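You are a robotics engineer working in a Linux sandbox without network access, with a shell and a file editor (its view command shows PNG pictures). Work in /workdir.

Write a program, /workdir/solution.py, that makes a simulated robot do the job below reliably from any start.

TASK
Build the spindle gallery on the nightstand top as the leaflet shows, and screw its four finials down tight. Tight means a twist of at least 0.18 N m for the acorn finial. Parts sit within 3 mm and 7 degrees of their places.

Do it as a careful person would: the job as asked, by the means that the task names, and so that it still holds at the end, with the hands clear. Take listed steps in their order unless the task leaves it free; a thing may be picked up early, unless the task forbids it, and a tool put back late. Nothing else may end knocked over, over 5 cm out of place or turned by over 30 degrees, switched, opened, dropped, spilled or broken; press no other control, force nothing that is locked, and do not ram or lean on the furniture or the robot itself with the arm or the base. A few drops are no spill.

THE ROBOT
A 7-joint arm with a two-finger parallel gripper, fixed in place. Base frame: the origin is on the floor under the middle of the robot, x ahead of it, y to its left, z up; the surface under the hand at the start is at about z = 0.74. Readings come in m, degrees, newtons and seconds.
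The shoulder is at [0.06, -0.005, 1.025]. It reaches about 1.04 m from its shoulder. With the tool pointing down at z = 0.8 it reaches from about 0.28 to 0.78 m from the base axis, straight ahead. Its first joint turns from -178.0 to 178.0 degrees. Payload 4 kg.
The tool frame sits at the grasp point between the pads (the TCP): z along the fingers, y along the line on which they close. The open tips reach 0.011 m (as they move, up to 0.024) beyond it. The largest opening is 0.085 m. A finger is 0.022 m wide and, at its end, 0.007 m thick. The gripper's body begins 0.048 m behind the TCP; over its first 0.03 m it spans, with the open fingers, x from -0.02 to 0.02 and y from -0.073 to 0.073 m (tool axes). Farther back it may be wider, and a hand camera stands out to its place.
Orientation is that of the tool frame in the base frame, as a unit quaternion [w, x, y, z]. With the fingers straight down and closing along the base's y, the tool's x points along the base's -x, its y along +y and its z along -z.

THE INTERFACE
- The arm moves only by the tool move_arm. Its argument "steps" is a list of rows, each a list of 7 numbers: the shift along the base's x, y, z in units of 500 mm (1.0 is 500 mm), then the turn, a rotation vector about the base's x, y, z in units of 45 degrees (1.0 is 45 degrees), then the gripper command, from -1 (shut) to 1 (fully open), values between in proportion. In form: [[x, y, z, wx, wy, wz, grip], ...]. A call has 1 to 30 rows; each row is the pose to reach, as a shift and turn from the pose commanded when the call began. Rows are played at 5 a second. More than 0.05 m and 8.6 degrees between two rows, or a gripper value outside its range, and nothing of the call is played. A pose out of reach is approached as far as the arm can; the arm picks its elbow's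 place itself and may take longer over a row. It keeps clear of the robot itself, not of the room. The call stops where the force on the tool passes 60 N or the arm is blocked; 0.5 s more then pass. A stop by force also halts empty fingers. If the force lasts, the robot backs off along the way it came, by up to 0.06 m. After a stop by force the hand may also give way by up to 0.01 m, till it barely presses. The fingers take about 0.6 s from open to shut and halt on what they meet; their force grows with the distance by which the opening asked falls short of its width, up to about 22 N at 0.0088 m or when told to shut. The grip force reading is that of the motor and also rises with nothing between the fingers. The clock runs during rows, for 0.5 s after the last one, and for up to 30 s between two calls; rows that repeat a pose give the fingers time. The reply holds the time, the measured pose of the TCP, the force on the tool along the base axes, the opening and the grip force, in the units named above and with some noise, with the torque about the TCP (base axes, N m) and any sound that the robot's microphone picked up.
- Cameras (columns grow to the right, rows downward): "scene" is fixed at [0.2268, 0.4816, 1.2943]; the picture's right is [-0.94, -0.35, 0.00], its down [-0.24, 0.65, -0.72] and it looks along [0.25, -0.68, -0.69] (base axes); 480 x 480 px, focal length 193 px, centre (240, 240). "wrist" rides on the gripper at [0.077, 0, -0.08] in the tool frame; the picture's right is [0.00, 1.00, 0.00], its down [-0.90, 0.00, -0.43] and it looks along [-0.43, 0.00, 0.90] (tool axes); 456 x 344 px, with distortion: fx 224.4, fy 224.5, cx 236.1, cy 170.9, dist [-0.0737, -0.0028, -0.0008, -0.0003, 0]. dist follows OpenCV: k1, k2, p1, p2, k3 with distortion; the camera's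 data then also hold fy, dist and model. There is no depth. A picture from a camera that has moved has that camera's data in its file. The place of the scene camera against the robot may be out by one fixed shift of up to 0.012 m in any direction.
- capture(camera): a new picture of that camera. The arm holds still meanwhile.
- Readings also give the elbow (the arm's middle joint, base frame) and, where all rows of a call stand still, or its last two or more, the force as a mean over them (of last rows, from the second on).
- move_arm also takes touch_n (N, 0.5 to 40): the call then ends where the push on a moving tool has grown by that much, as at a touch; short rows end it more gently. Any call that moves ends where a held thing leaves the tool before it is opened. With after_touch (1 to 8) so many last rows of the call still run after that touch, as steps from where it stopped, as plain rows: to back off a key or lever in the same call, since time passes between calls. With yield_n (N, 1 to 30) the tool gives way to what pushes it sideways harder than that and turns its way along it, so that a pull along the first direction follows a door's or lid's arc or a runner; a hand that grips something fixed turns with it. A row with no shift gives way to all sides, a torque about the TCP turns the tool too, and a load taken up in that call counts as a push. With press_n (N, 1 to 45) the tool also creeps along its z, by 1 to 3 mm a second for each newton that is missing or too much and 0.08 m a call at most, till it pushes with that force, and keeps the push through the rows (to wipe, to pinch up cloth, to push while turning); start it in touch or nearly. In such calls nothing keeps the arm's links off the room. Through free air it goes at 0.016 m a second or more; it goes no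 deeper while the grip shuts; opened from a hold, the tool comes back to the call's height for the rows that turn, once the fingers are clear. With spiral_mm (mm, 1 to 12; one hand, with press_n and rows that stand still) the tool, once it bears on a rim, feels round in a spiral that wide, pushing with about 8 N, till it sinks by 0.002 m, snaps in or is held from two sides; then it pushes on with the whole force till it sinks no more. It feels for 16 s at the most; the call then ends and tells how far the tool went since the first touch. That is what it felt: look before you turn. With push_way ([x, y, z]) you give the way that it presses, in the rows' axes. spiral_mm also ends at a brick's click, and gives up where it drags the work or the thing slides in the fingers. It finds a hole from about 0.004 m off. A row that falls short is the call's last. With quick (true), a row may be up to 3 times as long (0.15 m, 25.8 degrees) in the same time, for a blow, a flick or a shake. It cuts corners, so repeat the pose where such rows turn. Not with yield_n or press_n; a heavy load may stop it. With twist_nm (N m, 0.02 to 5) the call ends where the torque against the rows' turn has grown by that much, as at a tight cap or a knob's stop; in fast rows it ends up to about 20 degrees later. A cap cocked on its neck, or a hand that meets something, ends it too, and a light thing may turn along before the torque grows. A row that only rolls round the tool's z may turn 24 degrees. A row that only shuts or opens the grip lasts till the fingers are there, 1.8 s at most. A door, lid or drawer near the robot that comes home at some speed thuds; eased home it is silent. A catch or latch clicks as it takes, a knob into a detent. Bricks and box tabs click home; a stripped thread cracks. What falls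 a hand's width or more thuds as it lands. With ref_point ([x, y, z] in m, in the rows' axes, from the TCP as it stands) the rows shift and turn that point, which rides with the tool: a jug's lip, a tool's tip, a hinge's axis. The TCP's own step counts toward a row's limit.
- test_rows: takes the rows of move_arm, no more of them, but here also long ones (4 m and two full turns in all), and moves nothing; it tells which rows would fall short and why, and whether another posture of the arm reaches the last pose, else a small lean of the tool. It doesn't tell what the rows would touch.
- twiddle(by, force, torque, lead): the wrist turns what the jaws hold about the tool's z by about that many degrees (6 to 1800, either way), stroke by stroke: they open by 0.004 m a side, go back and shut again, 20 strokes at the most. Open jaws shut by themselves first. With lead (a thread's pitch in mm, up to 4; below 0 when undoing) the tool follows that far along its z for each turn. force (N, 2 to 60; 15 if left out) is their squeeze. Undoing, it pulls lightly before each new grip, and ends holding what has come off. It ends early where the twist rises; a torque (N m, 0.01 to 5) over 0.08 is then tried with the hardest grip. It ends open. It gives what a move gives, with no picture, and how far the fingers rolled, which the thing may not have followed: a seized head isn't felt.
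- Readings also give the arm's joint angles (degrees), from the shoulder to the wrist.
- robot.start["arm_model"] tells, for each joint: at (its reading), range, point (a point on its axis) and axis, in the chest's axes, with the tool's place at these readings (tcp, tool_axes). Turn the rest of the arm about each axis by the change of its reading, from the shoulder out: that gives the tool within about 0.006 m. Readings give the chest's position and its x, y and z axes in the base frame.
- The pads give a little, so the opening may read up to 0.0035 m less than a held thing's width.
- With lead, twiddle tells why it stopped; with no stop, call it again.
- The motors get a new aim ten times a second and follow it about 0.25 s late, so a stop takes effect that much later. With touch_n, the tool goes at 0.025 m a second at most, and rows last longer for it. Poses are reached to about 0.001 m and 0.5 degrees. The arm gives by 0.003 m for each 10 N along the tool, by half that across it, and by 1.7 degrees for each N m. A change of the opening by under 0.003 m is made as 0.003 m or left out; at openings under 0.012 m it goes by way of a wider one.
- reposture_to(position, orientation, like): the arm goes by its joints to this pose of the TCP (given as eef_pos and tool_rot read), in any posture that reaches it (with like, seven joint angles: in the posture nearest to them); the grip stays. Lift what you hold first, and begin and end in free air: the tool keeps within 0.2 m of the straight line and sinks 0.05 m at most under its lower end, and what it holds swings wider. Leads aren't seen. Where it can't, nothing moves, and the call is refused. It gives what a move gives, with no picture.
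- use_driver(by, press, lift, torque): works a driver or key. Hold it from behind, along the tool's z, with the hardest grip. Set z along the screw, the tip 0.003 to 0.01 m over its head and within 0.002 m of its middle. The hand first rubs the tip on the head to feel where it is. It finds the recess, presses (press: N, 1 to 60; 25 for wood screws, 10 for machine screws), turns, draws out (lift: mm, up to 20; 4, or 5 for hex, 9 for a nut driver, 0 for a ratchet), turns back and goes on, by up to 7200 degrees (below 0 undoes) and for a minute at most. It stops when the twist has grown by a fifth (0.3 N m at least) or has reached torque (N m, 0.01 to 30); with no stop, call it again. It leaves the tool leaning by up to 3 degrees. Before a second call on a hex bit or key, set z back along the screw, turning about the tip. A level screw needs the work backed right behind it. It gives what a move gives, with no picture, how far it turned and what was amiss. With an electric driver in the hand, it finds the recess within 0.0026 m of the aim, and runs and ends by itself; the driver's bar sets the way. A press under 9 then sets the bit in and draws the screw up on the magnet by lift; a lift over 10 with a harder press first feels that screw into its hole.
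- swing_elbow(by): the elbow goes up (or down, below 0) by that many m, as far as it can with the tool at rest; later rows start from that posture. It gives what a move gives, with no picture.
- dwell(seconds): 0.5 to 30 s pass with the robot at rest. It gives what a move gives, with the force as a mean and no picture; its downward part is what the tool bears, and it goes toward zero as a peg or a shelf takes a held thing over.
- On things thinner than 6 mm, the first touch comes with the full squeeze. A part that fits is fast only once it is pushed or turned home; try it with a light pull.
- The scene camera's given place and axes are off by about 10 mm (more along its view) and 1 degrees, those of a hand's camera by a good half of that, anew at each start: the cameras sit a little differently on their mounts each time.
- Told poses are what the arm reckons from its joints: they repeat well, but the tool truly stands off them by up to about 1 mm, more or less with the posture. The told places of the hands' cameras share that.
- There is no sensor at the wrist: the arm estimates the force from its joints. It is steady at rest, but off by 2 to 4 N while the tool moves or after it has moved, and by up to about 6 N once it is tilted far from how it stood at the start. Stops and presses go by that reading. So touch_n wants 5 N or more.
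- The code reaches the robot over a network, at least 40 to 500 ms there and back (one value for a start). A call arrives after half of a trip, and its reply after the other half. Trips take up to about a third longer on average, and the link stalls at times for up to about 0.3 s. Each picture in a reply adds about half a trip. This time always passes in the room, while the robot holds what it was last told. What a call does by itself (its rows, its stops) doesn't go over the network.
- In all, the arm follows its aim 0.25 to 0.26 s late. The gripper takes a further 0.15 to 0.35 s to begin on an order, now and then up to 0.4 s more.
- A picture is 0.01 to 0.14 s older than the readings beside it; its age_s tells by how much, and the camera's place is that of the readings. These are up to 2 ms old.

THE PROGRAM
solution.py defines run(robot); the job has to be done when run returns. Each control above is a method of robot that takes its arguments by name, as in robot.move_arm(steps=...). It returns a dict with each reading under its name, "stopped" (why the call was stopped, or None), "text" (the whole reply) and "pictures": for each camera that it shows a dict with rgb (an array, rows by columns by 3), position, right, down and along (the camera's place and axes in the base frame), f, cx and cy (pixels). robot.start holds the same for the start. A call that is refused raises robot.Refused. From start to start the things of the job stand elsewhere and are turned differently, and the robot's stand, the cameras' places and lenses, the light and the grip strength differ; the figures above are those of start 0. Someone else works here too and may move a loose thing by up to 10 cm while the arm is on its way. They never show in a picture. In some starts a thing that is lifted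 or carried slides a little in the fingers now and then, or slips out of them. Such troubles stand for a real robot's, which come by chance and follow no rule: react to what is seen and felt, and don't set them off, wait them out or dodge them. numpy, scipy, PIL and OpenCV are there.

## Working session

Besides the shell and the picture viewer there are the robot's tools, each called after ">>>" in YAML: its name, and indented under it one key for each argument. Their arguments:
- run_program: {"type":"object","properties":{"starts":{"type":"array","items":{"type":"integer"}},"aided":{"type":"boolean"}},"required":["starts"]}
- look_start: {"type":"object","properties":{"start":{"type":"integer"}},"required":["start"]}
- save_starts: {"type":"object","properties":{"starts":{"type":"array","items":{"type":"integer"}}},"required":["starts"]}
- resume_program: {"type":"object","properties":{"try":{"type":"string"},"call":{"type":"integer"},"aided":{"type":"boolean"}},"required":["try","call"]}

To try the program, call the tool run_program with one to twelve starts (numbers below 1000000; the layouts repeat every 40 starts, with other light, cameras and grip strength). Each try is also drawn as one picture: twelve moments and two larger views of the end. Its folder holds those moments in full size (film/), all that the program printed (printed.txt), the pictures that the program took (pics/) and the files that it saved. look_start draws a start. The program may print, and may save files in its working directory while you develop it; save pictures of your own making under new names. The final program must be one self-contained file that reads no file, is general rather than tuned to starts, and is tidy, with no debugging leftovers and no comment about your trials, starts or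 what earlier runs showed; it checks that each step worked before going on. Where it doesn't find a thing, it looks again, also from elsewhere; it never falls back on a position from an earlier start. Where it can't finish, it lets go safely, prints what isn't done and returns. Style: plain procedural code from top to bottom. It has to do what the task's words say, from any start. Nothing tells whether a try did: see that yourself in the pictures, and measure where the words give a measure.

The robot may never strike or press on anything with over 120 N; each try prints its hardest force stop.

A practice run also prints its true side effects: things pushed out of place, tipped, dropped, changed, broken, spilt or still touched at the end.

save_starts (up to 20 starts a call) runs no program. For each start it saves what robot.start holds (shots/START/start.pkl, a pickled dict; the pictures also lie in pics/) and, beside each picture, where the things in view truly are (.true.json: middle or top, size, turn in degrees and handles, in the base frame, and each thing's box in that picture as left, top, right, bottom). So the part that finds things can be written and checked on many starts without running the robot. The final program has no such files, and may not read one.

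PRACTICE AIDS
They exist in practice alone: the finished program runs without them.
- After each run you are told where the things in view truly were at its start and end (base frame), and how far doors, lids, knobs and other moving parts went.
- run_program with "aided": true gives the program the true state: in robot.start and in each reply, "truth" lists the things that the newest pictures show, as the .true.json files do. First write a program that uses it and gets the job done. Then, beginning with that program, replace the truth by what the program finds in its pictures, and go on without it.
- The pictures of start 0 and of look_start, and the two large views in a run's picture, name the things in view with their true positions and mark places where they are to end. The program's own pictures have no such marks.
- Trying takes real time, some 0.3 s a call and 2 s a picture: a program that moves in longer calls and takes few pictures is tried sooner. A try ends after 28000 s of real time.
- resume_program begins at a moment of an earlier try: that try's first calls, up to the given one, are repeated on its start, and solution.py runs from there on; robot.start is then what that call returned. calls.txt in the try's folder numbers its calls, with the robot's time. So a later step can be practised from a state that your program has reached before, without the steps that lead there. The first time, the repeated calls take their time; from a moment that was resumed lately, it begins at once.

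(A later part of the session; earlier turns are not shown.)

```bash
cd /workdir && cat src/40_steps.py
```

```text
# ---------------------------------------------------------------- finding everything

def find_top():
    """Finds the nightstand top, and measures the camera's mount on its holes."""
    for turn in (20, 55, -15, 90, -50, 38, 3, 73, -85, 125, 20, 55):
        S.mount = np.zeros(6)
        travel(*pose_of([0.5, turn, S.bench + 0.33, 0, 30, 0]))
        wide = look()
        top, sightings = spot_top(wide), []
        for yaw, pitch in ((0, 25), (-75, 0), (-150, 0), (0, 0), (75, 0), (150, 0), (40, 15)) if top else ():
            p, rot = view_pose(at(top, (0, 0), TOP_FACE), 0.26 if pitch else 0.24, azimuth(top.pos) + yaw, pitch, 10)
            if reachable(p, rot):
                travel(p, rot, max(p[2], S.bench + 0.185))
                pic = look()
                seen = sight_holes(pic, top)
                if seen:
                    sightings.append((pic, seen))
                    adjust_mount(sightings, top)
        if len(sightings) >= 4:
            seen = sight_holes(wide, top)
            error = adjust_mount(sightings + [(wide, seen)] * bool(seen), top)
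        if len(sightings) >= 4 and error < 0.3:
            log("mount", S.mount * 1000, error, S.bench)
            learn_bench_tint([pic for pic, _ in sightings], top)
            S.top, S.home, S.map_middle = top, top.pos, top.pos
            return
    raise Trouble("the nightstand top was not found")


def close_views(target):
    """Pictures of a place from up to three sides."""
    pics, points = [], obstacles()
    for distance, (yaw, pitch) in product((0.2, 0.26), ((-80, -5), (80, -5), (0, 45), (0, 5), (-35, 30), (35, 30))):
        p, rot = view_pose(target, distance, azimuth(target) + yaw, pitch, 8)
        if len(pics) < 3 and reachable(p, rot) and room(p, rot, FULL_OPEN, points) > 0.02:
            S.width = FULL_OPEN
            travel(p, rot)
            pics.append(look())
    return pics


def survey():
    """Looks the bench over; where parts are missing, again from other places and from closer."""
    S.width = S.width if S.held else FULL_OPEN
    for least, shift, outer, inner in ((0.45, 0, 0.52, 0.36), (0.33, 12, 0.58, 0.41), (0.22, -12, 0.46, 0.32)):
        side = azimuth(S.top.pos) + shift
        keys = [[outer, side + turn, S.bench + 0.33, 0, 32, 0] for turn in range(50, -76, -25)]
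        keys += [[inner, side + turn, S.bench + 0.31, 0, 12, 0] for turn in range(-70, 36, 35)]
        pics = []
        for key in keys:
            travel(*pose_of(key), key[2])
            pics.append(look())
        map_bench(pics)
        if S.rack and S.leaflet:
            if shift and not S.held:
                pics += close_views(S.top.pos) + close_views(S.rack.pos)
            take_stock(pics, least)
            log("survey", {kind: missing(kind) for kind in COUNTS})
            if not any(missing(kind) for kind in COUNTS):
                return S.clutter.any() or map_clutter(pics)
    if not (S.rack and S.leaflet):
        raise Trouble("the rack or the leaflet was not found")


def inspect(stray):
    """Looks at a stray part from close by. Returns it as it shows there."""
    S.loose = [other for other in S.loose if other is not stray]
    pics = close_views(middle(stray))
    score, part = best_posture(stray.kind, middle(stray), yaw_of(stray), [(pic, likeness(pic, stray.kind)) for pic in pics])
    log("inspect", part.kind, middle(part) * 1000, yaw_of(part), score, "lying" * bool(lies(part)), len(pics))
    if score < 0.3:
        S.misses.append(middle(stray))
        raise Trouble(f"a {part.kind} is not where it seemed to be")
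    S.loose.append(part)
    part.stray = not orderly(part, pics)
    return part


def sight(part, pics, span=10, most=0.001):
    """Corrects a thing's place from pictures if it shows well there. Returns whether it did."""
    pos, rot, pic = part.pos, part.rot, pics[-1]
    quality, doubt = fit(part, pics, span)
    if part.kind in ("top", "rack") and quality > 0.6:
        holes = at(part, HOLES if part is S.top else RACK_HOLES, TOP_FACE)
        holes = holes[(sample(hidden(pic, part), project(pic, holes[None]), 1.0)[0] == 0) & (flat(holes - pic.tool_pos) < 0.11)]
        shifts = [found - hole for hole in holes for found in [dot(pic, hole, 0.004)] if found is not None]
        if shifts:
            part.pos, doubt = part.pos + np.median(shifts, axis=0), 0.0
    log("sight", part.kind, quality, doubt * 1000, (part.pos - pos)[:2] * 1000, wrap(yaw_of(part) - heading(rot[:, 0])))
    if quality < 0.6 or doubt > most:
        part.pos, part.rot = pos, rot
        return False
    return True


def find_notch(rail):
    """Looks at a short rail from beside it, and sets its x toward its notched end. Returns whether the notch showed."""
    evidence, S.width = 0.0, FULL_OPEN
    for p, rot in islice(side_views(rail), 8):
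        travel(p, rot)
        pic = look()
        if sight(rail, [pic], 6, 0.002):
            side = 0.011 * np.sign((camera(pic)[0] - rail.pos) @ rail.rot[:, 1])
            spots = [[at(rail, (end * x, side), z) for x in (0.067, 0.072, 0.077) for z in (0.002, 0.004)] for end in (1, -1)]
            pixels = project(pic, np.array(spots))
            red = tints(pic, pixels)[0].mean(axis=1)
            log("notch", polar(p, rot), red, sample(hidden(pic, rail), pixels, 1.0).max())
            if not sample(hidden(pic, rail), pixels, 1.0).any():
                evidence += red[1] - red[0]
        if abs(evidence) > 0.12:
            break
    move(rail, (0.0, 0.0), 180 * (evidence < 0))
    return abs(evidence) > 0.08


# ---------------------------------------------------------------- handling

def hover(p, rot, low, high):
    """The highest pose within reach between these heights over p."""
    return next((p + up * UP for up in np.arange(high, low, -0.005) if reachable(p + up * UP, rot)), p + low * UP), rot


def sink(z, step=0.001, **options):
    """Moves straight up or down to a height. Returns whether it got there."""
    return glide(np.r_[S.aim[:2], z], step=step, **options)


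def too_high(goal):
    """Presses on a placed part with the fingertips. Returns how far it stands above its seat; below zero if it is not there."""
    S.width = 0.012 if goal.kind == "post" else 0.0
    excesses = []
    for x in {"long rail": (-0.1, 0.1), "short rail": (-0.04, 0.04)}.get(goal.kind, (0.0,)):
        point = at(goal, (x, 0.0), cloud(goal)[:, 2].max() - goal.pos[2])
        for pitch in range(0, 41, 5):
            rot = orientation(azimuth(point), pitch)
            p = point - rot @ [-0.008 * (pitch > 0), 0.0, finger_reach(S.width) - 0.0012]
            if reachable(p + 0.04 * UP, rot):
                break
        travel(p + 0.04 * UP, rot, p[2] + 0.04)
        sink(p[2] + 0.008, 0.004, touch_n=8) and sink(p[2] - 0.008, touch_n=10 if goal.kind in BOXES else 6)
        excesses.append(S.pos[2] - p[2])
        log("height", excesses[-1] * 1000, S.reply["stopped"], S.reply["wrist_force"])
        sink(S.aim[2] + 0.02, 0.01)
    return max(excesses, key=abs)


def straighten(spindle):
    """Closes the fingers loosely round a spindle from two sides, which rights it if it leans in its hole."""
    points = obstacles()
    points = points[flat(points - spindle.pos) > 0.01]
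    for turn in (45, 135):
        yaws = sorted(yaw_of(spindle) + turn + np.array([0, 180]), key=lambda yaw: abs(wrap(yaw - azimuth(spindle.pos))))
        for width, pitch, yaw in product((0.064, 0.052, 0.04, 0.03), (0, 10, 20, 30, -15, 40), yaws):
            rot = orientation(yaw, pitch)
            p = spindle.pos + 0.05 * UP - 0.017 * rot[:, 2]
            if reachable(p, rot) and reachable(p + 0.05 * UP, rot) and min(room(p, rot, w, points) for w in (width, 0.017)) > 0.002:
                S.width = width
                travel(p + 0.05 * UP, rot, p[2] + 0.05 if flat(S.pos - p) < 0.06 else None)
                if glide(p, rot, 0.004, touch_n=6):
                    set_opening(0.017)
                log("straighten", width, polar(p, rot), (S.pos - p) * 1000, S.reply["opening"])
                S.width = max(S.width, 0.028)
                sink(p[2] + 0.05, 0.008)
                break


def in_its_hole(spindle):
    """Rights a spindle, and feels whether it then stands in its hole."""
    straighten(spindle)
    return abs(too_high(spindle)) < 0.003


def clasp(part, held, way):
    """Comes down over a part and grips it. For a lying part, the fingertips first feel for the ground."""
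    p, rot = tool_for(held, part, way.spin, way.roll)
    S.taken = part
    settle(p + 0.035 * UP, rot)
    if not glide(p + 0.003 * lies(part) * UP, rot, 0.004, touch_n=7) and S.pos[2] > p[2] + 0.003:
        log("blocked", (S.pos - p) * 1000, S.reply["stopped"], S.reply["wrist_force"], vars(way))
        sink(S.aim[2] + 0.04, 0.01)
        raise Trouble(f"something is in the way at a {part.kind}")
    if lies(part):
        rise = 0.001 - (finger_reach(girth(held)) - finger_reach(way.width)) * rot[2, 2]
        sink(p[2] - rise - 0.005, touch_n=6)
        log("ground", (S.pos - p + rise * UP) * 1000, S.reply["stopped"], S.reply["wrist_force"])
        p[2] = np.clip(S.pos[2] + rise, p[2] - 0.002, p[2] + 0.003)
    settle(p, rot)
    set_opening(0.0)
    S.loose = [other for other in S.loose if other is not part]
    log("gripped", part.kind, way.free, way.spin, way.roll, way.width, S.reply["opening"], (S.pos - p) * 1000, polar(p, rot), S.reply["clock"])
    if abs(S.reply["opening"] - girth(held) + 0.0005) > 0.003:
        let_go(way.width)
        S.misses.append(middle(part))
        raise Trouble(f"the grip missed a {part.kind}")
    S.held = held
    held.pos = held.pos + (p - S.pos) @ S.rot * [1, 0, 1]


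def take(part, held, way):
    """Looks at a part from just above, grips it and lifts it."""
    S.width = way.width
    travel(*hover(*tool_for(held, part, way.spin, way.roll), 0.04, 0.075))
    if not part.stray and not sight(S.rack if part.hole else part, [look()]):
        part.stray = not part.hole
        raise Trouble(f"a {part.kind} is not where it was")
    for other in S.loose:
        other.pos = racked(other.hole).pos if other.hole else other.pos
    clasp(part, held, way)
    if not lies(part):
        check_held(look())
    p = S.aim
    sink(p[2] + 0.012, 0.004)
    glide(*hover(p, S.aim_rot, 0.04, 0.075))


def check_held(pic):
    """Corrects where the held part sits in the fingers, from its hole."""
    part = carried(S.held, pic.tool_pos, pic.tool_rot)
    if part.kind in ("post", "long rail", "short rail"):
        toward = np.sign(S.held.rot[0, 0])
        hole = {"post": at(part, (0, 0), 0.05), "long rail": at(part, (toward * 0.135, 0), 0.008),
                "short rail": at(part, (toward * 0.072, 0), 0.016)}[part.kind]
        found = dot(pic, hole, 0.0033, 0.004, part.rot)
        log("in hand", None if found is None else (found - hole) @ pic.tool_rot * 1000, S.held.pos * 1000)
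        if found is not None:
            S.held.pos = S.held.pos + (found - hole) @ pic.tool_rot * [1, part.kind == "post", 1]


def let_go(width):
    S.held = None
    set_opening(width)
    glide(*hover(S.aim, S.aim_rot, 0.02, 0.05), step=0.008)


def put_down(place):
    """Sets the held part down on the bench or in the rack."""
    way = best_way(S.held, place, 0.02, obstacles())
    p, rot = tool_for(S.held, place, way.spin)
    travel(*hover(p, rot, 0.02, 0.035))
    if place.hole:
        sight(S.rack, [look()])
        place = racked(place.hole)
        feel_in("spindle", tool_for(S.held, place, way.spin)[0] - 0.002 * UP, rot)
    else:
        sink(p[2] + 0.008, 0.004, touch_n=7)
        sink(p[2] - 0.008, touch_n=5)
    log("put down", place.kind, place.hole, (S.pos - p) * 1000, polar(p, rot), way.free, S.reply["stopped"])
    let_go(way.width)
    S.loose.append(place)
    if place.hole:
        straighten(place)
    else:
        move(place, (0.0, 0.0), way.spin)


def set_down():
    """Sets the held part down at a clear place on the bench."""
    near = thing(S.held.kind, S.top.pos)
    postures = [thing] + [lying] * (near.kind in PROFILES)
    for place in chain(*[free_places(near, posture, (0, 45, 90, 135), 16) for posture in postures]):
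        way = best_way(S.held, place, 0.02, obstacles())
        if way and way.free > 0.004:
            return put_down(place)


def set_aside(part, goal):
    """Moves a part to where it can be taken to its goal. A lying one is stood up, or first laid where that can be done.

    Returns whether there was a way.
    """
    if not choose_grip(part, part):
        return False
    S.loose, places = [other for other in S.loose if other is not part], stands(part, goal)
    if lies(part):
        upright = list(places)
        beds = list(islice(free_places(part, lying, sorted(range(-150, 181, 30), key=abs), 20), 120))
        handy = (bed for bed in beds if any(choose_grip(bed, place) for place in upright[:9]))
        cramped = may_lean(part)
        places = chain([] if cramped else upright, islice(handy, 8), beds[:12] if cramped or ground(middle(part)) else [])
    for place in places:
        grip = choose_grip(part, place)
        if grip:
            take(part, *grip)
            put_down(place)
            return True
    S.loose.append(part)
    return False


def check_spindles():
    """After something has fallen, makes sure that the spindles that no rail holds yet still stand upright."""
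    rails = [goal_of(step) for step in S.built if step.kind in BOXES]
    free = [step for step in S.built if step.kind == "spindle" and not any(over(rail, goal_of(step).pos) for rail in rails)]
    sight(S.top, close_views(S.top.pos), 6)
    fallen = [step for step in free if not in_its_hole(goal_of(step))]
    S.built, S.shaken = [step for step in S.built if step not in fallen], bool(fallen)
    if fallen:
        raise Trouble("a spindle no longer stands in its hole")


def fetch(step):
    """Picks up a part for a step. A stray part waits till last, unless it is on the top or close by it."""
    kind, goal = step.kind, goal_of(step)
    S.margin = 0.0005
    for _ in range(8):
        parts = sorted((part for part in S.loose if part.kind == kind), key=lambda part: (part.stray, radius(part.pos)))
        if not parts:
            raise Trouble(f"no {kind} is to be found")
        parts = [part for part in parts if part.stray and over(S.top, middle(part), 0.05) and choose_grip(part, part)] or parts
        for part in (part for part in parts if not part.stray):
            grip = (kind != "short rail" or find_notch(part)) and choose_grip(part, goal, STEEPEST[kind])
            if grip:
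                if kind in BOXES and S.shaken:
                    check_spindles()
                return take(part, *grip)
        part = inspect(parts[0]) if parts[0].stray else parts[0]
        if part is not parts[0] and not part.stray or set_aside(part, goal):
            continue
        others = [other for other in S.loose if other is not part and not other.hole and not other.stray]
        others = [other for other in others if flat(skin(other) - middle(part)).min() < 0.06]
        if not any(set_aside(other, goal_of(next(later for later in STEPS if later.kind == other.kind))) for other in others):
            if S.margin < 0:
                break
            S.margin = -0.004
    raise Trouble(f"no grip suits a {kind}")


# ---------------------------------------------------------------- building

PROBES = [(0.0, 0.0)] + [tuple(size * unit(a)[:2]) for size, count in ((0.0012, 6), (0.0023, 10)) for a in np.arange(count) * 360 / count]


def line_up(step):
    """Brings the held part over the top and measures the top from there. Returns the way down to the part's place."""
    kind, xy, entry = step.kind, step.xy, ENTRIES[step.kind]
    outward = yaw_of(S.top) + heading(np.sign(xy)) if xy in RODS else None
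    way = best_way(S.held, goal_of(step), entry + 0.012, obstacles(), facing=outward)
    if way is None:
        raise Trouble(f"a {kind}'s place is out of reach")
    over, rot = hover(*tool_for(S.held, goal_of(step), way.spin), entry + 0.012, entry + 0.03)
    eye = (over + rot @ CAMERA_PLACE - S.top.pos) @ S.top.rot
    inset = {"long rail": (0.003, 0.04), "short rail": (0.04, 0.003)}.get(kind, (0.002, 0.002))
    corner = at(S.top, np.sign(eye[:2]) * (np.array(BOXES["top"][:2]) / 2 - inset))
    views = [over, np.r_[(corner - rot @ CAMERA_PLACE)[:2], max(over[2], S.bench + 0.15)]]
    pics = []
    for view in views if kind == "spindle" else views[::-1]:
        if view is over or reachable(view, rot) and room(view, rot, S.reply["opening"], obstacles(), S.held) > 0.01:
            travel(view, rot)
            pics.append(look())
            if sight(S.top, pics, most=0.0006):
                check_held(pics[-1])
                glide(np.r_[over[:2], S.aim[2]], rot)
                return way
    raise Trouble("the nightstand top is not where it was")


def feel_in(kind, p, rot):
    """Feels for the rod or the hole round p until the held part goes on.

    The part may have slid down in the fingers, so where the way in is short, a touch well beside it tells the rim's height.
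    """
    rim, drop = p[2] + ENTRIES[kind], 0.003 if kind == "finial" else 0.004
    for probe in [(0.0, 0.0), (0.0, 0.0065)] * (ENTRIES[kind] < 0.02) + PROBES:
        settle(np.r_[p[:2] + spun(heading(rot[:, 1]) - 90)[:2, :2] @ probe, S.aim[2]], rot)
        sink(rim - (0.0095 if ENTRIES[kind] < 0.02 else 0.006), touch_n=6)
        log("probe", np.array(probe) * 1000, (S.pos - p - ENTRIES[kind] * UP) * 1000, S.reply["stopped"], S.reply["wrist_force"])
        if S.pos[2] < rim - drop:
            return
        rim = max(rim, S.pos[2])
        sink(max(rim + 0.003, S.pos[2] + 0.009), 0.005)
    raise Trouble(f"a {kind} does not go on")


def press_home(kind, p):
    """Slides the held part down its rods to the seat at p; where a rail catches, works it on with small shifts."""
    sink(p[2] + 0.008, 0.003, touch_n=8)
    middle = S.aim
    for shift in PROBES[:7:2] if kind in BOXES else PROBES[:1]:
        glide(np.r_[middle[:2] + 0.6 * np.array(shift), S.aim[2]])
        sink(p[2] - 0.007, touch_n=14 if kind in BOXES else 7)
        log("seated", (S.pos - p) * 1000, S.reply["stopped"], S.reply["wrist_force"])
        if S.pos[2] < p[2] + 0.0018:
            return
        sink(S.aim[2] + 0.002)


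def twist(by, force, torque):
    """Turns what stands between the fingers. Returns whether its twist rose to the torque."""
    note(S.robot.twiddle(by=by, force=force, torque=torque, lead=1.0))
    S.aim, S.aim_rot, S.width = S.pos, S.rot, S.reply["opening"]
    log("twiddle", by, torque, S.pos * 1000, S.reply["stopped"], S.reply["fingers rolled"], S.reply["strokes"])
    return "torque" in (S.reply["stopped"] or "")


def screw_down(seat):
    """Turns the finial down its rod. Returns whether it is proved tight, by a twist that rises again within a few degrees.

    The fingers may slide on it before the highest torque, so the proof steps down toward the one that is asked.
    """
    S.held = None
    for _ in range(2):
        for by in (900, 900, 500):
            if twist(by, 15, 0.25):
                break
        for torque in (0.25, 0.23, 0.21, 0.2, 0.2, 0.19):
            settle(seat, S.aim_rot)
            if twist(45, 22, torque) and S.reply["fingers rolled"] < 20:
                return True
    return False


def draw_near():
    """Pulls the top closer by a rod's tip until the upright hand reaches all four."""
    for _ in range(6):
        tips = at(S.top, RODS, ROD_TIP)
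        limit = math.sqrt(S.reach ** 2 - (tips[0, 2] + 0.045 + S.hand - S.shoulder[2]) ** 2)
        if radius(tips).max() < limit:
            return
        points = obstacles(S.top)
        others = np.vstack([cloud(part) if part.kind in PROFILES else skin(part) for part in [S.rack, S.leaflet, *S.loose]])
        others = others[flat(others - S.top.pos) < 0.26] * [1, 1, 0]
        outline_box = np.array([((-0.155, -0.092, -1.0), (0.155, 0.092, 1.0))])
        least = min(gap((others - S.top.pos) @ S.top.rot, outline_box), 0.006) - 0.0005
        pulls = []
        for tip in tips[radius(tips) < limit]:
            arm = (tip - S.top.pos) * [1, 1, 0]
            for pull in (size * unit(way) for size in (0.008, 0.016, 0.024, 0.032) for way in range(0, 360, 15)):
                turn = np.cross(arm, pull)[2] / (0.096 ** 2 + arm @ arm)
                moved = thing("top", S.top.pos + pull - turn * np.cross(UP, arm), yaw_of(S.top) + math.degrees(turn))
                if flat(moved.pos - S.home) < 0.04 and gap((others - moved.pos) @ moved.rot, outline_box) > least:
                    excess = max(radius(at(moved, RODS)).max(), limit - 0.005)
                    pulls.append((excess + 0.15 * flat(moved.pos - S.home) + 0.02 * abs(turn), tip, pull, moved))
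        if not pulls:
            break
        _, tip, pull, moved = min(pulls, key=lambda choice: choice[0])
        log("pull", radius(tips), limit, pull * 1000)
        yaw = min((heading(pull) + 90, heading(pull) - 90), key=lambda a: abs(wrap(a - azimuth(tip))))
        p, rot = tip + 0.018 * UP, orientation(yaw)
        S.width = 0.022
        travel(*hover(p, rot, 0.02, 0.05))
        if glide(p, rot, 0.003, touch_n=6):
            set_opening(0.0)
            glide(p + pull, rot, 0.002, touch_n=25)
            log("pulled", (S.pos - p) * 1000, S.reply["stopped"], S.reply["wrist_force"], S.reply["opening"])
            S.top.pos, S.top.rot = moved.pos, moved.rot
        let_go(0.022)
        survey()
    raise Trouble("the far rods stay out of reach")


def fasten(step, way):
    """Brings the held part, which is on its rods or in its hole, down to its seat and lets it go."""
    p = tool_for(S.held, goal_of(step), way.spin)[0]
    if step.kind == "finial":
        if screw_down(np.r_[S.aim[:2], p[2]]):
            S.tight.append(step)
        return let_go(S.width)
    if step.kind != "spindle":
        press_home(step.kind, p)
    let_go(way.width)


def put_in(step):
    """Puts the held part in its place. One that slips out right there is left for the check by touch."""
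    try:
        way = line_up(step)
        feel_in(step.kind, *tool_for(S.held, goal_of(step), way.spin))
        fasten(step, way)
    except Trouble as trouble:
        log("TROUBLE in put_in", trouble)
        if S.held or flat(S.pos - goal_of(step).pos) > 0.12:
            raise
        sink(S.aim[2] + 0.03, 0.01)


def check(step):
    """Feels whether a part is in its seat. If it stands too high it is gripped again: a finial is turned on, others are lifted off."""
    for attempt in range(3):
        part = goal_of(step)
        excess = too_high(part)
        if part.kind == "spindle" and abs(excess) > 0.0025:
            straighten(part)
            excess = too_high(part)
        if excess < -0.003:
            raise Trouble(f"a {part.kind} is not in its place")
        if excess < 0.0025 and (part.kind != "finial" or step in S.tight or attempt):
            return
        part.pos[2] += max(excess, 0.0)
        grip = choose_grip(part, goal_of(step), STEEPEST[part.kind])
        if grip is None:
            break
        S.width = grip[1].width
        travel(*hover(*tool_for(grip[0], part, grip[1].spin, grip[1].roll), 0.04, 0.075))
        clasp(part, *grip)
        if part.kind != "finial":
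            sink(S.aim[2] + ENTRIES[part.kind] + 0.012, 0.003, touch_n=15)
            S.shaken = S.shaken or part.kind in BOXES
            break
        fasten(step, grip[1])
    raise Trouble(f"a {step.kind} does not go down to its seat")


def recover(regrip):
    """Looks the bench over after a mishap. A spindle may have stayed in the rack, and a held part may need a new grip."""
    taken, S.taken = S.taken, None
    if taken and taken.hole and not S.held:
        S.loose = [part for part in S.loose if part.hole != taken.hole]
        if in_its_hole(taken):
            S.loose.append(taken)
    survey()
    if S.held and (regrip or S.shaken and S.held.kind in BOXES):
        set_down()


def build():
    """Does the steps in their order. After a mishap it goes on with the first one that is not done."""
    mishaps, upset = [], False
    while len(S.built) < len(STEPS):
        step = next(step for step in STEPS if step not in S.built)
        attempt = mishaps.count(step)
        if attempt == 10:
            raise Trouble(f"a {step.kind} could not be put in its place")
        log("STEP", step.kind, step.xy, attempt, S.reply["clock"])
        try:
            if upset:
                recover(attempt % 2 == 0)
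            if not S.held:
                if step.kind == "finial":
                    draw_near()
                fetch(step)
            put_in(step)
            check(step)
            S.built.append(step)
            S.taken, upset = None, False
        except Trouble as trouble:
            log("TROUBLE", trouble)
            print(f"Trouble: {trouble}.")
            mishaps.append(step)
            upset = True


def withdraw():
    """Sets down what is still held, and takes the hand clear."""
    try:
        if S.held:
            set_down()
        travel(*pose_of([0.4, azimuth(S.pos), S.bench + 0.33, 0, 0, 0]))
    except Trouble as trouble:
        print(f"Trouble: {trouble}.")


def run(robot):
    wake(robot)
    try:
        find_top()
        survey()
        build()
    except Trouble as trouble:
        print(f"Stopped: {trouble}.")
    withdraw()
    for step in STEPS:
        if step not in S.built:
            print(f"Not done: the {step.kind} at {step.xy} on the top.")
        elif step.kind == "finial" and step not in S.tight:
            print(f"Not proved tight: the finial at {step.xy} on the top.")
```

```bash
cd /workdir && cat src/30_vision.py src/35_map.py
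```

```text
# ---------------------------------------------------------------- pictures

def look():
    """Takes a wrist picture, and ties the tool's readings to the camera's."""
    pic = picture(S.robot.capture(camera="wrist")["pictures"]["wrist"], S.reply["opening"])
    S.offsets.append(pic.tool_pos - S.reply["eef_pos"])
    bias = np.median(S.offsets[-7:], axis=0)
    S.bias, S.aim, S.pos, S.rot = bias, S.aim + bias - S.bias, pic.tool_pos, pic.tool_rot
    return pic


def picture(raw, opening):
    u, _, vt = np.linalg.svd(np.c_[raw["right"], raw["down"], raw["along"]])
    pic = SimpleNamespace(raw=raw, rgb=raw["rgb"].astype(np.float32), axes=u @ vt, opening=opening, blind=None)
    pic.tool_rot = pic.axes @ CAMERA_AXES.T
    pic.tool_pos = raw["position"] - pic.tool_rot @ CAMERA_PLACE
    logs = np.log(cv2.GaussianBlur(pic.rgb, (0, 0), 0.8) + 6.0)
    pic.light, pic.tint = logs[..., 1], logs[..., ::2] - logs[..., 1:2]
    return pic


def camera(pic):
    """The camera's true place and axes, with the error of its mount taken out."""
    return pic.raw["position"] + pic.axes @ S.mount[:3], pic.axes @ Rotation.from_rotvec(S.mount[3:]).as_matrix()


def project(pic, points):
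    place, axes = camera(pic)
    d = (np.asarray(points) - place) @ axes
    depth = np.maximum(d[..., 2], 1e-3)
    x, y = np.clip(d[..., 0] / depth, -1.5, 1.5), np.clip(d[..., 1] / depth, -1.5, 1.5)
    k1, k2, p1, p2, k3 = pic.raw["dist"]
    r = np.minimum(x * x + y * y, 2.6)
    gain = 1 + r * (k1 + r * (k2 + r * k3))
    x, y = x * gain + 2 * p1 * x * y + p2 * (r + 2 * x * x), y * gain + p1 * (r + 2 * y * y) + 2 * p2 * x * y
    return np.stack([pic.raw["cx"] + pic.raw["f"] * x, pic.raw["cy"] + pic.raw["fy"] * y], axis=-1)


def unproject(pic, pixels, z):
    """Where the rays through these pixels meet the level z."""
    lens = np.array([[pic.raw["f"], 0, pic.raw["cx"]], [0, pic.raw["fy"], pic.raw["cy"]], [0, 0, 1.0]])
    xy = cv2.undistortPoints(np.array(pixels, float).reshape(-1, 1, 2), lens, np.array(pic.raw["dist"], float))[:, 0]
    place, axes = camera(pic)
    rays = np.c_[xy, np.ones(len(xy))] @ axes.T
    return place + rays * ((z - place[2]) / np.minimum(rays[:, 2:], -1e-3))


def sample(image, pixels, outside=0.0):
    pixels = pixels.astype(np.float32)
    return cv2.remap(image, pixels[..., 0], pixels[..., 1], cv2.INTER_LINEAR,
                     borderMode=cv2.BORDER_CONSTANT, borderValue=(outside,) * 3)


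def outline(pic, points, spacing=3.0):
    """Points along the silhouette of a convex body, and their level outward normals."""
    place, _ = camera(pic)
    shadow = (points[:, :2] - place[:2]) / np.maximum(place[2] - points[:, 2:], 0.005)
    order = cv2.convexHull(shadow.astype(np.float32), returnPoints=False).ravel()
    corners, ahead = points[order], points[np.roll(order, -1)]
    sides = shadow[np.roll(order, -1)] - shadow[order]
    lengths = np.linalg.norm(sides, axis=1) + 1e-9
    ends = np.cumsum(lengths)
    marks = np.linspace(0, ends[-1], int(np.clip(ends[-1] * pic.raw["f"] / spacing, 16, 400)), endpoint=False)
    side = np.searchsorted(ends, marks, side="right")
    share = (1 - (ends[side] - marks) / lengths[side])[:, None]
    normals = np.c_[sides[:, 1], -sides[:, 0], np.zeros(len(sides))] / lengths[:, None]
    return corners[side] * (1 - share) + ahead[side] * share, normals[side]


def covered(pic, bodies):
    """The pixels that these convex bodies fill."""
    mask = np.zeros(pic.rgb.shape[:2], np.uint8)
    for points in bodies:
        cv2.fillPoly(mask, [np.round(project(pic, outline(pic, points)[0])).astype(np.int32)], 1)
    return mask.astype(np.float32)


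def blind(pic):
    """The pixels that the gripper hides."""
    if pic.blind is None:
        mask = np.zeros(pic.rgb.shape[:2], np.uint8)
        for low, high in hand_boxes(pic.opening):
            corners = np.array([(x, y, z) for x in (low[0], high[0]) for y in (low[1], high[1]) for z in (max(low[2], -0.09), high[2])])
            pixels = project(pic, pic.tool_pos + corners @ pic.tool_rot.T)
            cv2.fillConvexPoly(mask, cv2.convexHull(np.round(pixels).astype(np.int32)), 1)
        pic.blind = cv2.dilate(mask, np.ones((7, 7), np.uint8)).astype(np.float32)
    return pic.blind


def known(but=None):
    """All things whose places are known."""
    return [part for part in [S.top, S.rack, S.leaflet, *S.loose, *map(goal_of, S.built)] if part and part is not but]


def hidden(pic, but=None):
    """The pixels filled by the gripper, by what it holds and by all things but one."""
    things = [part for part in known(but) if part.kind != "leaflet"]
    things += [carried(S.held, pic.tool_pos, pic.tool_rot)] if S.held and but is not S.held else []
    return np.maximum(blind(pic), covered(pic, [cloud(part) for part in things]))


def tints(pic, pixels):
    """How much redder and how much bluer than the bench the picture is at these pixels."""
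    tint = sample(pic.tint, pixels) - S.bench_tint
    return tint[..., 0], tint[..., 1]


def crossings(pic, points, normals, span):
    """Pixels across an outline at each of its points, half a pixel apart; and a pixel's size there."""
    pixel = 0.0005 / np.linalg.norm(project(pic, points + 0.0005 * normals) - project(pic, points), axis=1).clip(1e-3)
    steps = np.arange(-2 * span - 7, 2 * span + 8)
    return project(pic, points[:, None] + normals[:, None] * (pixel[:, None] * steps / 2)[..., None]), pixel


def window(values, first, last):
    """For each place along the crossings, the mean of the samples from first to last beside it."""
    return np.mean([values[:, 7 + i:values.shape[1] - 7 + i] for i in range(first, last + 1)], axis=0)


def wood_edges(pic, pixels, clear):
    """The sample at which wood gives way to the bench on each crossing, and whether it does."""
    red, blue = tints(pic, pixels)
    inner, outer = window(red, -6, -1), window(red, 1, 6)
    plain = (window(red, 4, 7) < 0.4 * inner + 0.01) & (window(red, 4, 7) < 0.1) & (window(blue, 4, 7) < 0.1)
    score = np.where(plain & clear & (inner - outer > 0.08), inner - outer, 0.0) * (1 - 0.3 * np.abs(np.linspace(-1, 1, inner.shape[1])))
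    best = score.argmax(axis=1)
    colours = sample(pic.rgb, pixels)[np.arange(len(best))[:, None], best[:, None] + np.arange(15)]
    wood, bench = colours[:, :3].mean(axis=1), colours[:, -3:].mean(axis=1)
    contrast = wood - bench
    share = ((colours[:, 2:-2] - bench[:, None]) * contrast[:, None]).sum(axis=2) / ((contrast ** 2).sum(axis=1)[:, None] + 1.0)
    return best + share.clip(-0.1, 1.1).sum(axis=1) - 5.5, score.max(axis=1) > 0


def face_edges(pic, pixels, clear):
    """The sample at which a bright wooden face first falls off on each crossing, and whether it does."""
    light = sample(pic.rgb, pixels)[..., 0]
    inner = window(light, -7, -4)
    fall = (window(light, -3, -1) - window(light, 1, 3)) / (inner + 6.0)
    peak = (fall >= np.roll(fall, 1, axis=1)) & (fall >= np.roll(fall, -1, axis=1)) & (fall > 0.09)
    valid = peak & clear & (window(tints(pic, pixels)[0], -7, -4) > 0.12) & (inner > 0.75 * np.median(inner[:, 0]))
    valid[:, [0, -1]] = False
    best = valid.argmax(axis=1).clip(1, None)
    before, middle, after = fall[np.arange(len(best))[:, None], best[:, None] + np.arange(-1, 2)].T
    return best + ((after - before) / (2 * (2 * middle - before - after) + 1e-6)).clip(-1, 1), valid.any(axis=1)


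def fit(part, pics, span=8):
    """Shifts and turns a thing until its outline lies on the edges in the pictures: for a board, that of its face.

    Returns the share of the visible outline that matches, and how uncertain the place is.
    """
    board = part.kind in ("top", "rack")
    masks = [hidden(pic, part) for pic in pics]
    for reach in (span, max(span // 2, 2), 2, 2):
        rows, values, weights, visible = [], [], [], 0
        for pic, mask in zip(pics, masks):
            points, normals = outline(pic, cloud(part)[1::2] if board else cloud(part))
            pixels, pixel = crossings(pic, points, normals, reach)
            clear = window(sample(mask, pixels, 1.0), -7, 7) == 0
            place, found = wood_edges(pic, pixels, clear)
            if board:
                side_shows = ((camera(pic)[0] - points) * normals).sum(axis=1) > 0.004
                rim, seen = face_edges(pic, pixels, clear)
                place, found = np.where(side_shows, rim, place), np.where(side_shows, 0.4 * seen, found)
            arm = np.cross(points - part.pos, normals)[:, 2] * (part.kind in BOXES)
            rows.append(np.c_[normals[:, :2], arm])
            values.append((place / 2 - reach) * pixel)
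            weights.append(found / pixel)
            visible += clear[:, 2 * reach].sum()
        rows, values, weights = np.vstack(rows), np.concatenate(values), np.concatenate(weights)
        if np.count_nonzero(weights) < 8:
            return 0.0, 1.0
        change = np.zeros(3)
        for slack in np.geomspace(reach, max(reach / 4, 0.5), 6):
            miss = (values - rows @ change) * weights
            trust = weights ** 2 / (1 + (miss / slack) ** 2) ** 2
            normal = rows.T @ (rows * trust[:, None]) + np.diag([1e4, 1e4, 1e2])
            change = np.linalg.solve(normal, rows.T @ (values * trust))
        move(part, change, math.degrees(change[2]))
    quality = np.count_nonzero((weights > 0) & (np.abs(miss) < 1.2)) / max(visible, 1)
    return min(quality, 1.0), math.sqrt(np.trace(np.linalg.inv(normal)[:2, :2]))


def dot(pic, point, radius, search=0.004, axes=np.eye(3)):
    """The middle of the dark hole near this point, in the plane through it, or None."""
    cell = radius / 8
    half = int((search + 2 * radius) / cell)
    x, y = np.meshgrid(np.arange(-half, half + 1) * cell, np.arange(-half, half + 1) * cell)
    places = point + x[..., None] * axes[:, 0] + y[..., None] * axes[:, 1]
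    pixels = project(pic, places)
    light = np.log(sample(pic.rgb, pixels, 1.0)[..., 0] + 6.0)
    inside = np.hypot(*np.mgrid[-16:17, -16:17])
    disc, ring = (inside <= 7).astype(np.float32), ((inside >= 10) & (inside <= 12.5)).astype(np.float32)
    response = cv2.filter2D(light, -1, ring / ring.sum() - disc / disc.sum())
    response[np.hypot(x, y) > search] = 0
    row, col = np.unravel_index(response.argmax(), response.shape)
    if response[row, col] < 0.2:
        return None
    centre = places[row, col]
    spokes = np.array([unit(a) for a in range(0, 360, 15)]) @ axes.T
    steps = np.linspace(0.3, 1.6, 27) * radius
    for _ in range(3):
        pixels = project(pic, centre + spokes[:, None] * steps[:, None])
        if not (pixels > 1).all() or not (pixels < np.array(pic.rgb.shape[1::-1]) - 2).all():
            return None
        red = sample(pic.rgb, pixels)[..., 0]
        face, dark = red[:, -4:].mean(axis=1, keepdims=True), red[:, :8].mean(axis=1, keepdims=True)
        good = (face > 1.25 * dark + 2)[:, 0] & (face > 0.7 * np.median(face))[:, 0]
        if good.sum() < 17:
            return None
        rim = steps[0] + ((face - red) / np.maximum(face - dark, 1)).clip(0, 1).sum(axis=1) * (steps[1] - steps[0])
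        design = np.c_[spokes @ axes[:, :2], np.ones(len(spokes))]
        trust = good * 1.0
        for _ in range(3):
            shift = np.linalg.lstsq(design * trust[:, None], rim * trust, rcond=None)[0]
            trust = good / (1 + ((rim - design @ shift) / (0.08 * radius)) ** 2)
        centre = centre + axes[:, :2] @ shift[:2]
    return centre if abs(shift[2] / radius - 1) < 0.3 and trust.mean() > 0.5 else None


def dark_spots(pic, z):
    """All small dark spots on a bright ground, as places at the level z."""
    red = cv2.GaussianBlur(pic.rgb[..., 0], (0, 0), 0.7)
    ground = cv2.morphologyEx(red, cv2.MORPH_CLOSE, cv2.getStructuringElement(cv2.MORPH_ELLIPSE, (17, 17)))
    count, _, stats, centres = cv2.connectedComponentsWithStats(((red < 0.82 * ground) & (ground > 60)).astype(np.uint8))
    keep = [i for i in range(1, count) if 3 <= stats[i, 4] <= 220 and max(stats[i, 2:4]) < 2 * min(stats[i, 2:4]) + 2]
    return unproject(pic, centres[keep], z) if keep else np.zeros((0, 3))


def spot_top(pic):
    """The nightstand top, from the pattern of its empty holes, or None."""
    spots = dark_spots(pic, S.bench + TOP_FACE)
    gaps = flat(spots[:, None] - spots)
    best, most = None, 7.0
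    for i, j in zip(*np.nonzero(np.abs(gaps - 0.18) < 0.016)):
        scale = gaps[i, j] / 0.18
        top = thing("top", (spots[i] + spots[j]) / 2, heading(spots[j] - spots[i]))
        top.pos = at(top, (0.0, -0.072 * scale))
        misses = flat(at(top, np.array(HOLES) * scale)[:, None] - spots).min(axis=1)
        score = (1 - (misses / 0.012).clip(0, 1) ** 2).sum()
        if score > most:
            best, most = top, score
    return best


def sight_holes(pic, top):
    """Pairs of hole number and pixel for the top's holes in a picture, given its rough place."""
    expected = at(top, HOLES, TOP_FACE)
    spots = dark_spots(pic, expected[0, 2])
    shifts = (spots[:, None] - expected).reshape(-1, 3)
    shifts = shifts[flat(shifts) < 0.03]
    if not len(shifts):
        return []
    votes = (flat(shifts[:, None] - shifts) < 0.007).sum(axis=1)
    shift = np.median(shifts[flat(shifts - shifts[votes.argmax()]) < 0.007], axis=0)
    found = [(i, dot(pic, place + shift, 0.004, 0.008)) for i, place in enumerate(expected)]
    return [(i, project(pic, place)) for i, place in found if place is not None] if votes.max() >= 4 else []


def adjust_mount(sightings, top):
    """Solves for the camera mount's error, the top's place and the bench's height. Returns the error in pixels.

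    The arm's own error shifts a picture as a whole, more so in a leaning posture, so such a shift counts for little.
    """
    def misses(x):
        S.mount, top.pos, top.rot = x[:6], x[6:9], spun(math.degrees(x[9]))
        holes = at(top, HOLES, TOP_FACE)
        errors = [x[:3] * 30, x[3:6] * 20, [(x[8] - 0.74) * 1000]]
        for pic, seen in sightings:
            miss = project(pic, holes[[i for i, _ in seen]]) - [pixel for _, pixel in seen]
            errors.append((miss - (0.7 if pic.tool_rot[2, 2] < -0.99 else 0.9) * miss.mean(axis=0)).ravel())
        return np.concatenate(errors)

    start = np.r_[S.mount, top.pos, math.radians(yaw_of(top))]
    errors = misses(least_squares(misses, start, loss="soft_l1", f_scale=0.4, x_scale=0.01).x)
    S.bench = top.pos[2]
    return np.median(np.abs(errors))


def learn_bench_tint(pics, top):
    ring = [(x, y) for x in np.linspace(-0.18, 0.18, 25) for y in np.linspace(-0.12, 0.12, 17) if abs(x) > 0.17 or abs(y) > 0.11]
    found = []
    for pic in pics:
        pixels = project(pic, at(top, ring))[None]
        found.append(sample(pic.tint, pixels)[sample(blind(pic), pixels, 1.0) == 0])
    found = np.concatenate(found)
    S.bench_tint = np.median(found[found[:, 0] < np.percentile(found[:, 0], 70)], axis=0)


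# ---------------------------------------------------------------- the map of the bench

CELL = 0.0025


def grid():
    """Cells of the bench round the top: rows follow y and columns follow x."""
    steps = np.arange(-300, 301) * CELL
    x, y = np.meshgrid(S.map_middle[0] + steps, S.map_middle[1] + steps)
    return np.dstack([x, y, np.full_like(x, S.bench)])


def cells_of(points):
    return (np.asarray(points)[..., :2] - S.map_middle[:2]) / CELL + 300


def footprint(part, margin=0.0):
    mask = np.zeros((601, 601), np.uint8)
    cv2.fillConvexPoly(mask, cv2.convexHull(np.round(cells_of(cloud(part)) * 16).astype(np.int32)), 1, shift=4)
    return (cv2.distanceTransform(1 - mask, cv2.DIST_L2, 3) - cv2.distanceTransform(mask, cv2.DIST_L2, 3)) * CELL < margin


def carve(pics, height):
    """For each cell at a height: whether all views show wood there, whether they show the bench, or paper."""
    places = grid() + height * UP
    views, wood, bench, paper = np.zeros((4, 601, 601))
    for pic in pics:
        pixels = project(pic, places)
        seen = sample(blind(pic), pixels, 1.0) == 0
        red, blue = tints(pic, pixels)
        views += seen
        wood += seen & (red - 0.7 * np.maximum(blue, 0) > 0.13)
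        bench += seen & (np.abs(red) < 0.08) & (blue < 0.06)
        paper += seen & (blue > 0.11) & (red > 0.04)
    enough = views >= 2
    return enough & (wood > 0.85 * views), enough & (bench > 0.7 * views), enough & (paper > 0.85 * views)


def matches(values, bands, allowed, yaws, apart=0.02):
    """The scores, places and yaws at which a pattern fits a map, best first. A band is a weight, a half length and y limits."""
    half = int(max(band[1] for band in bands) / CELL * 1.5) + 2
    y, x = np.mgrid[-half:half + 1, -half:half + 1] * CELL
    best, best_yaw = np.full((601, 601), -1.0, np.float32), np.zeros((601, 601))
    for yaw in yaws:
        along, across = x * unit(yaw)[0] + y * unit(yaw)[1], y * unit(yaw)[0] - x * unit(yaw)[1]
        kernel, taken = np.zeros(x.shape, np.float32), np.zeros(x.shape, bool)
        for weight, length, low, high in bands:
            band = (np.abs(along) <= length) & (across >= low) & (across <= high) & ~taken
            kernel, taken = kernel + np.float32(weight / band.sum()) * band, taken | band
        score = cv2.filter2D(values.astype(np.float32), -1, kernel)
        better = allowed & (score > best)
        best[better], best_yaw[better] = score[better], yaw
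    while True:
        row, col = np.unravel_index(best.argmax(), best.shape)
        yield best[row, col], S.map_middle[:2] + (np.array([col, row]) - 300) * CELL, best_yaw[row, col]
        cv2.circle(best, (int(col), int(row)), int(apart / CELL), -1.0, -1)


def oblong(length, width, margin=0.01):
    """The pattern of a filled oblong with nothing round it."""
    return [(1.0, length / 2, -width / 2, width / 2), (-0.6, length / 2 + margin, -width / 2 - margin, width / 2 + margin)]


def find_box(kind, wood, allowed, yaws):
    score, xy, yaw = next(matches(wood, oblong(*BOXES[kind][:2]), allowed, yaws))
    return thing(kind, xy, yaw) if score > 0.55 else None


def find_leaflet(paper, bench):
    length, depth, _ = BOXES["leaflet"]
    bands = [(0.5, length / 2, 0.0, 0.025), (-0.5, length / 2 + 0.02, -0.015, 0.015)]
    allowed = (flat(grid() - S.top.pos) < 0.55) & S.surface
    score, xy, yaw = next(matches(paper * 1.0 - bench, bands, allowed, azimuth(S.top.pos) - 90 + np.arange(-70, 71, 2)))
    log("leaflet", score)
    return thing("leaflet", xy + depth / 2 * unit(yaw + 90)[:2], yaw) if score > 0.5 else None


def bench_surface(bench):
    """The cells of the bench: the hull of the plain patches that reach up to the top."""
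    plain = cv2.morphologyEx(bench.astype(np.uint8), cv2.MORPH_OPEN, np.ones((5, 5), np.uint8))
    _, labels = cv2.connectedComponents(plain | footprint(S.top, 0.02))
    joined = np.argwhere((labels == labels[tuple(cells_of(S.top.pos).astype(int)[::-1])]) & (plain > 0))
    return cv2.fillConvexPoly(np.zeros_like(plain), cv2.convexHull(joined[:, ::-1].astype(np.int32)), 1) > 0


def racked(hole):
    part = thing("spindle", at(S.rack, hole), yaw_of(S.rack), TOP_FACE - TENON)
    part.hole = hole
    return part


def map_bench(pics):
    """Finds the top, the rack, the leaflet and the bench's extent in the pictures of a survey."""
    wood, (_, bench, paper) = carve(pics, 0.008)[0], carve(pics, 0.0)
    if fit(S.top, pics, 4)[0] < 0.6:
        S.top = find_box("top", wood, flat(grid() - S.top.pos) < 0.16, yaw_of(S.top) + np.arange(-60, 61, 2)) or S.top
        if fit(S.top, pics, 4)[0] < 0.5:
            raise Trouble("the nightstand top is not to be seen")
    S.surface = bench_surface(bench)
    S.leaflet = find_leaflet(paper, bench) or S.leaflet
    if S.rack is None:
        for part in known():
            wood &= S.surface & ~footprint(part, 0.004)
        S.rack = find_box("rack", wood, S.surface, range(0, 90, 3))
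        if S.rack:
            fit(S.rack, pics, 4)
            S.loose += [racked(hole) for hole in RACK_HOLES]
```

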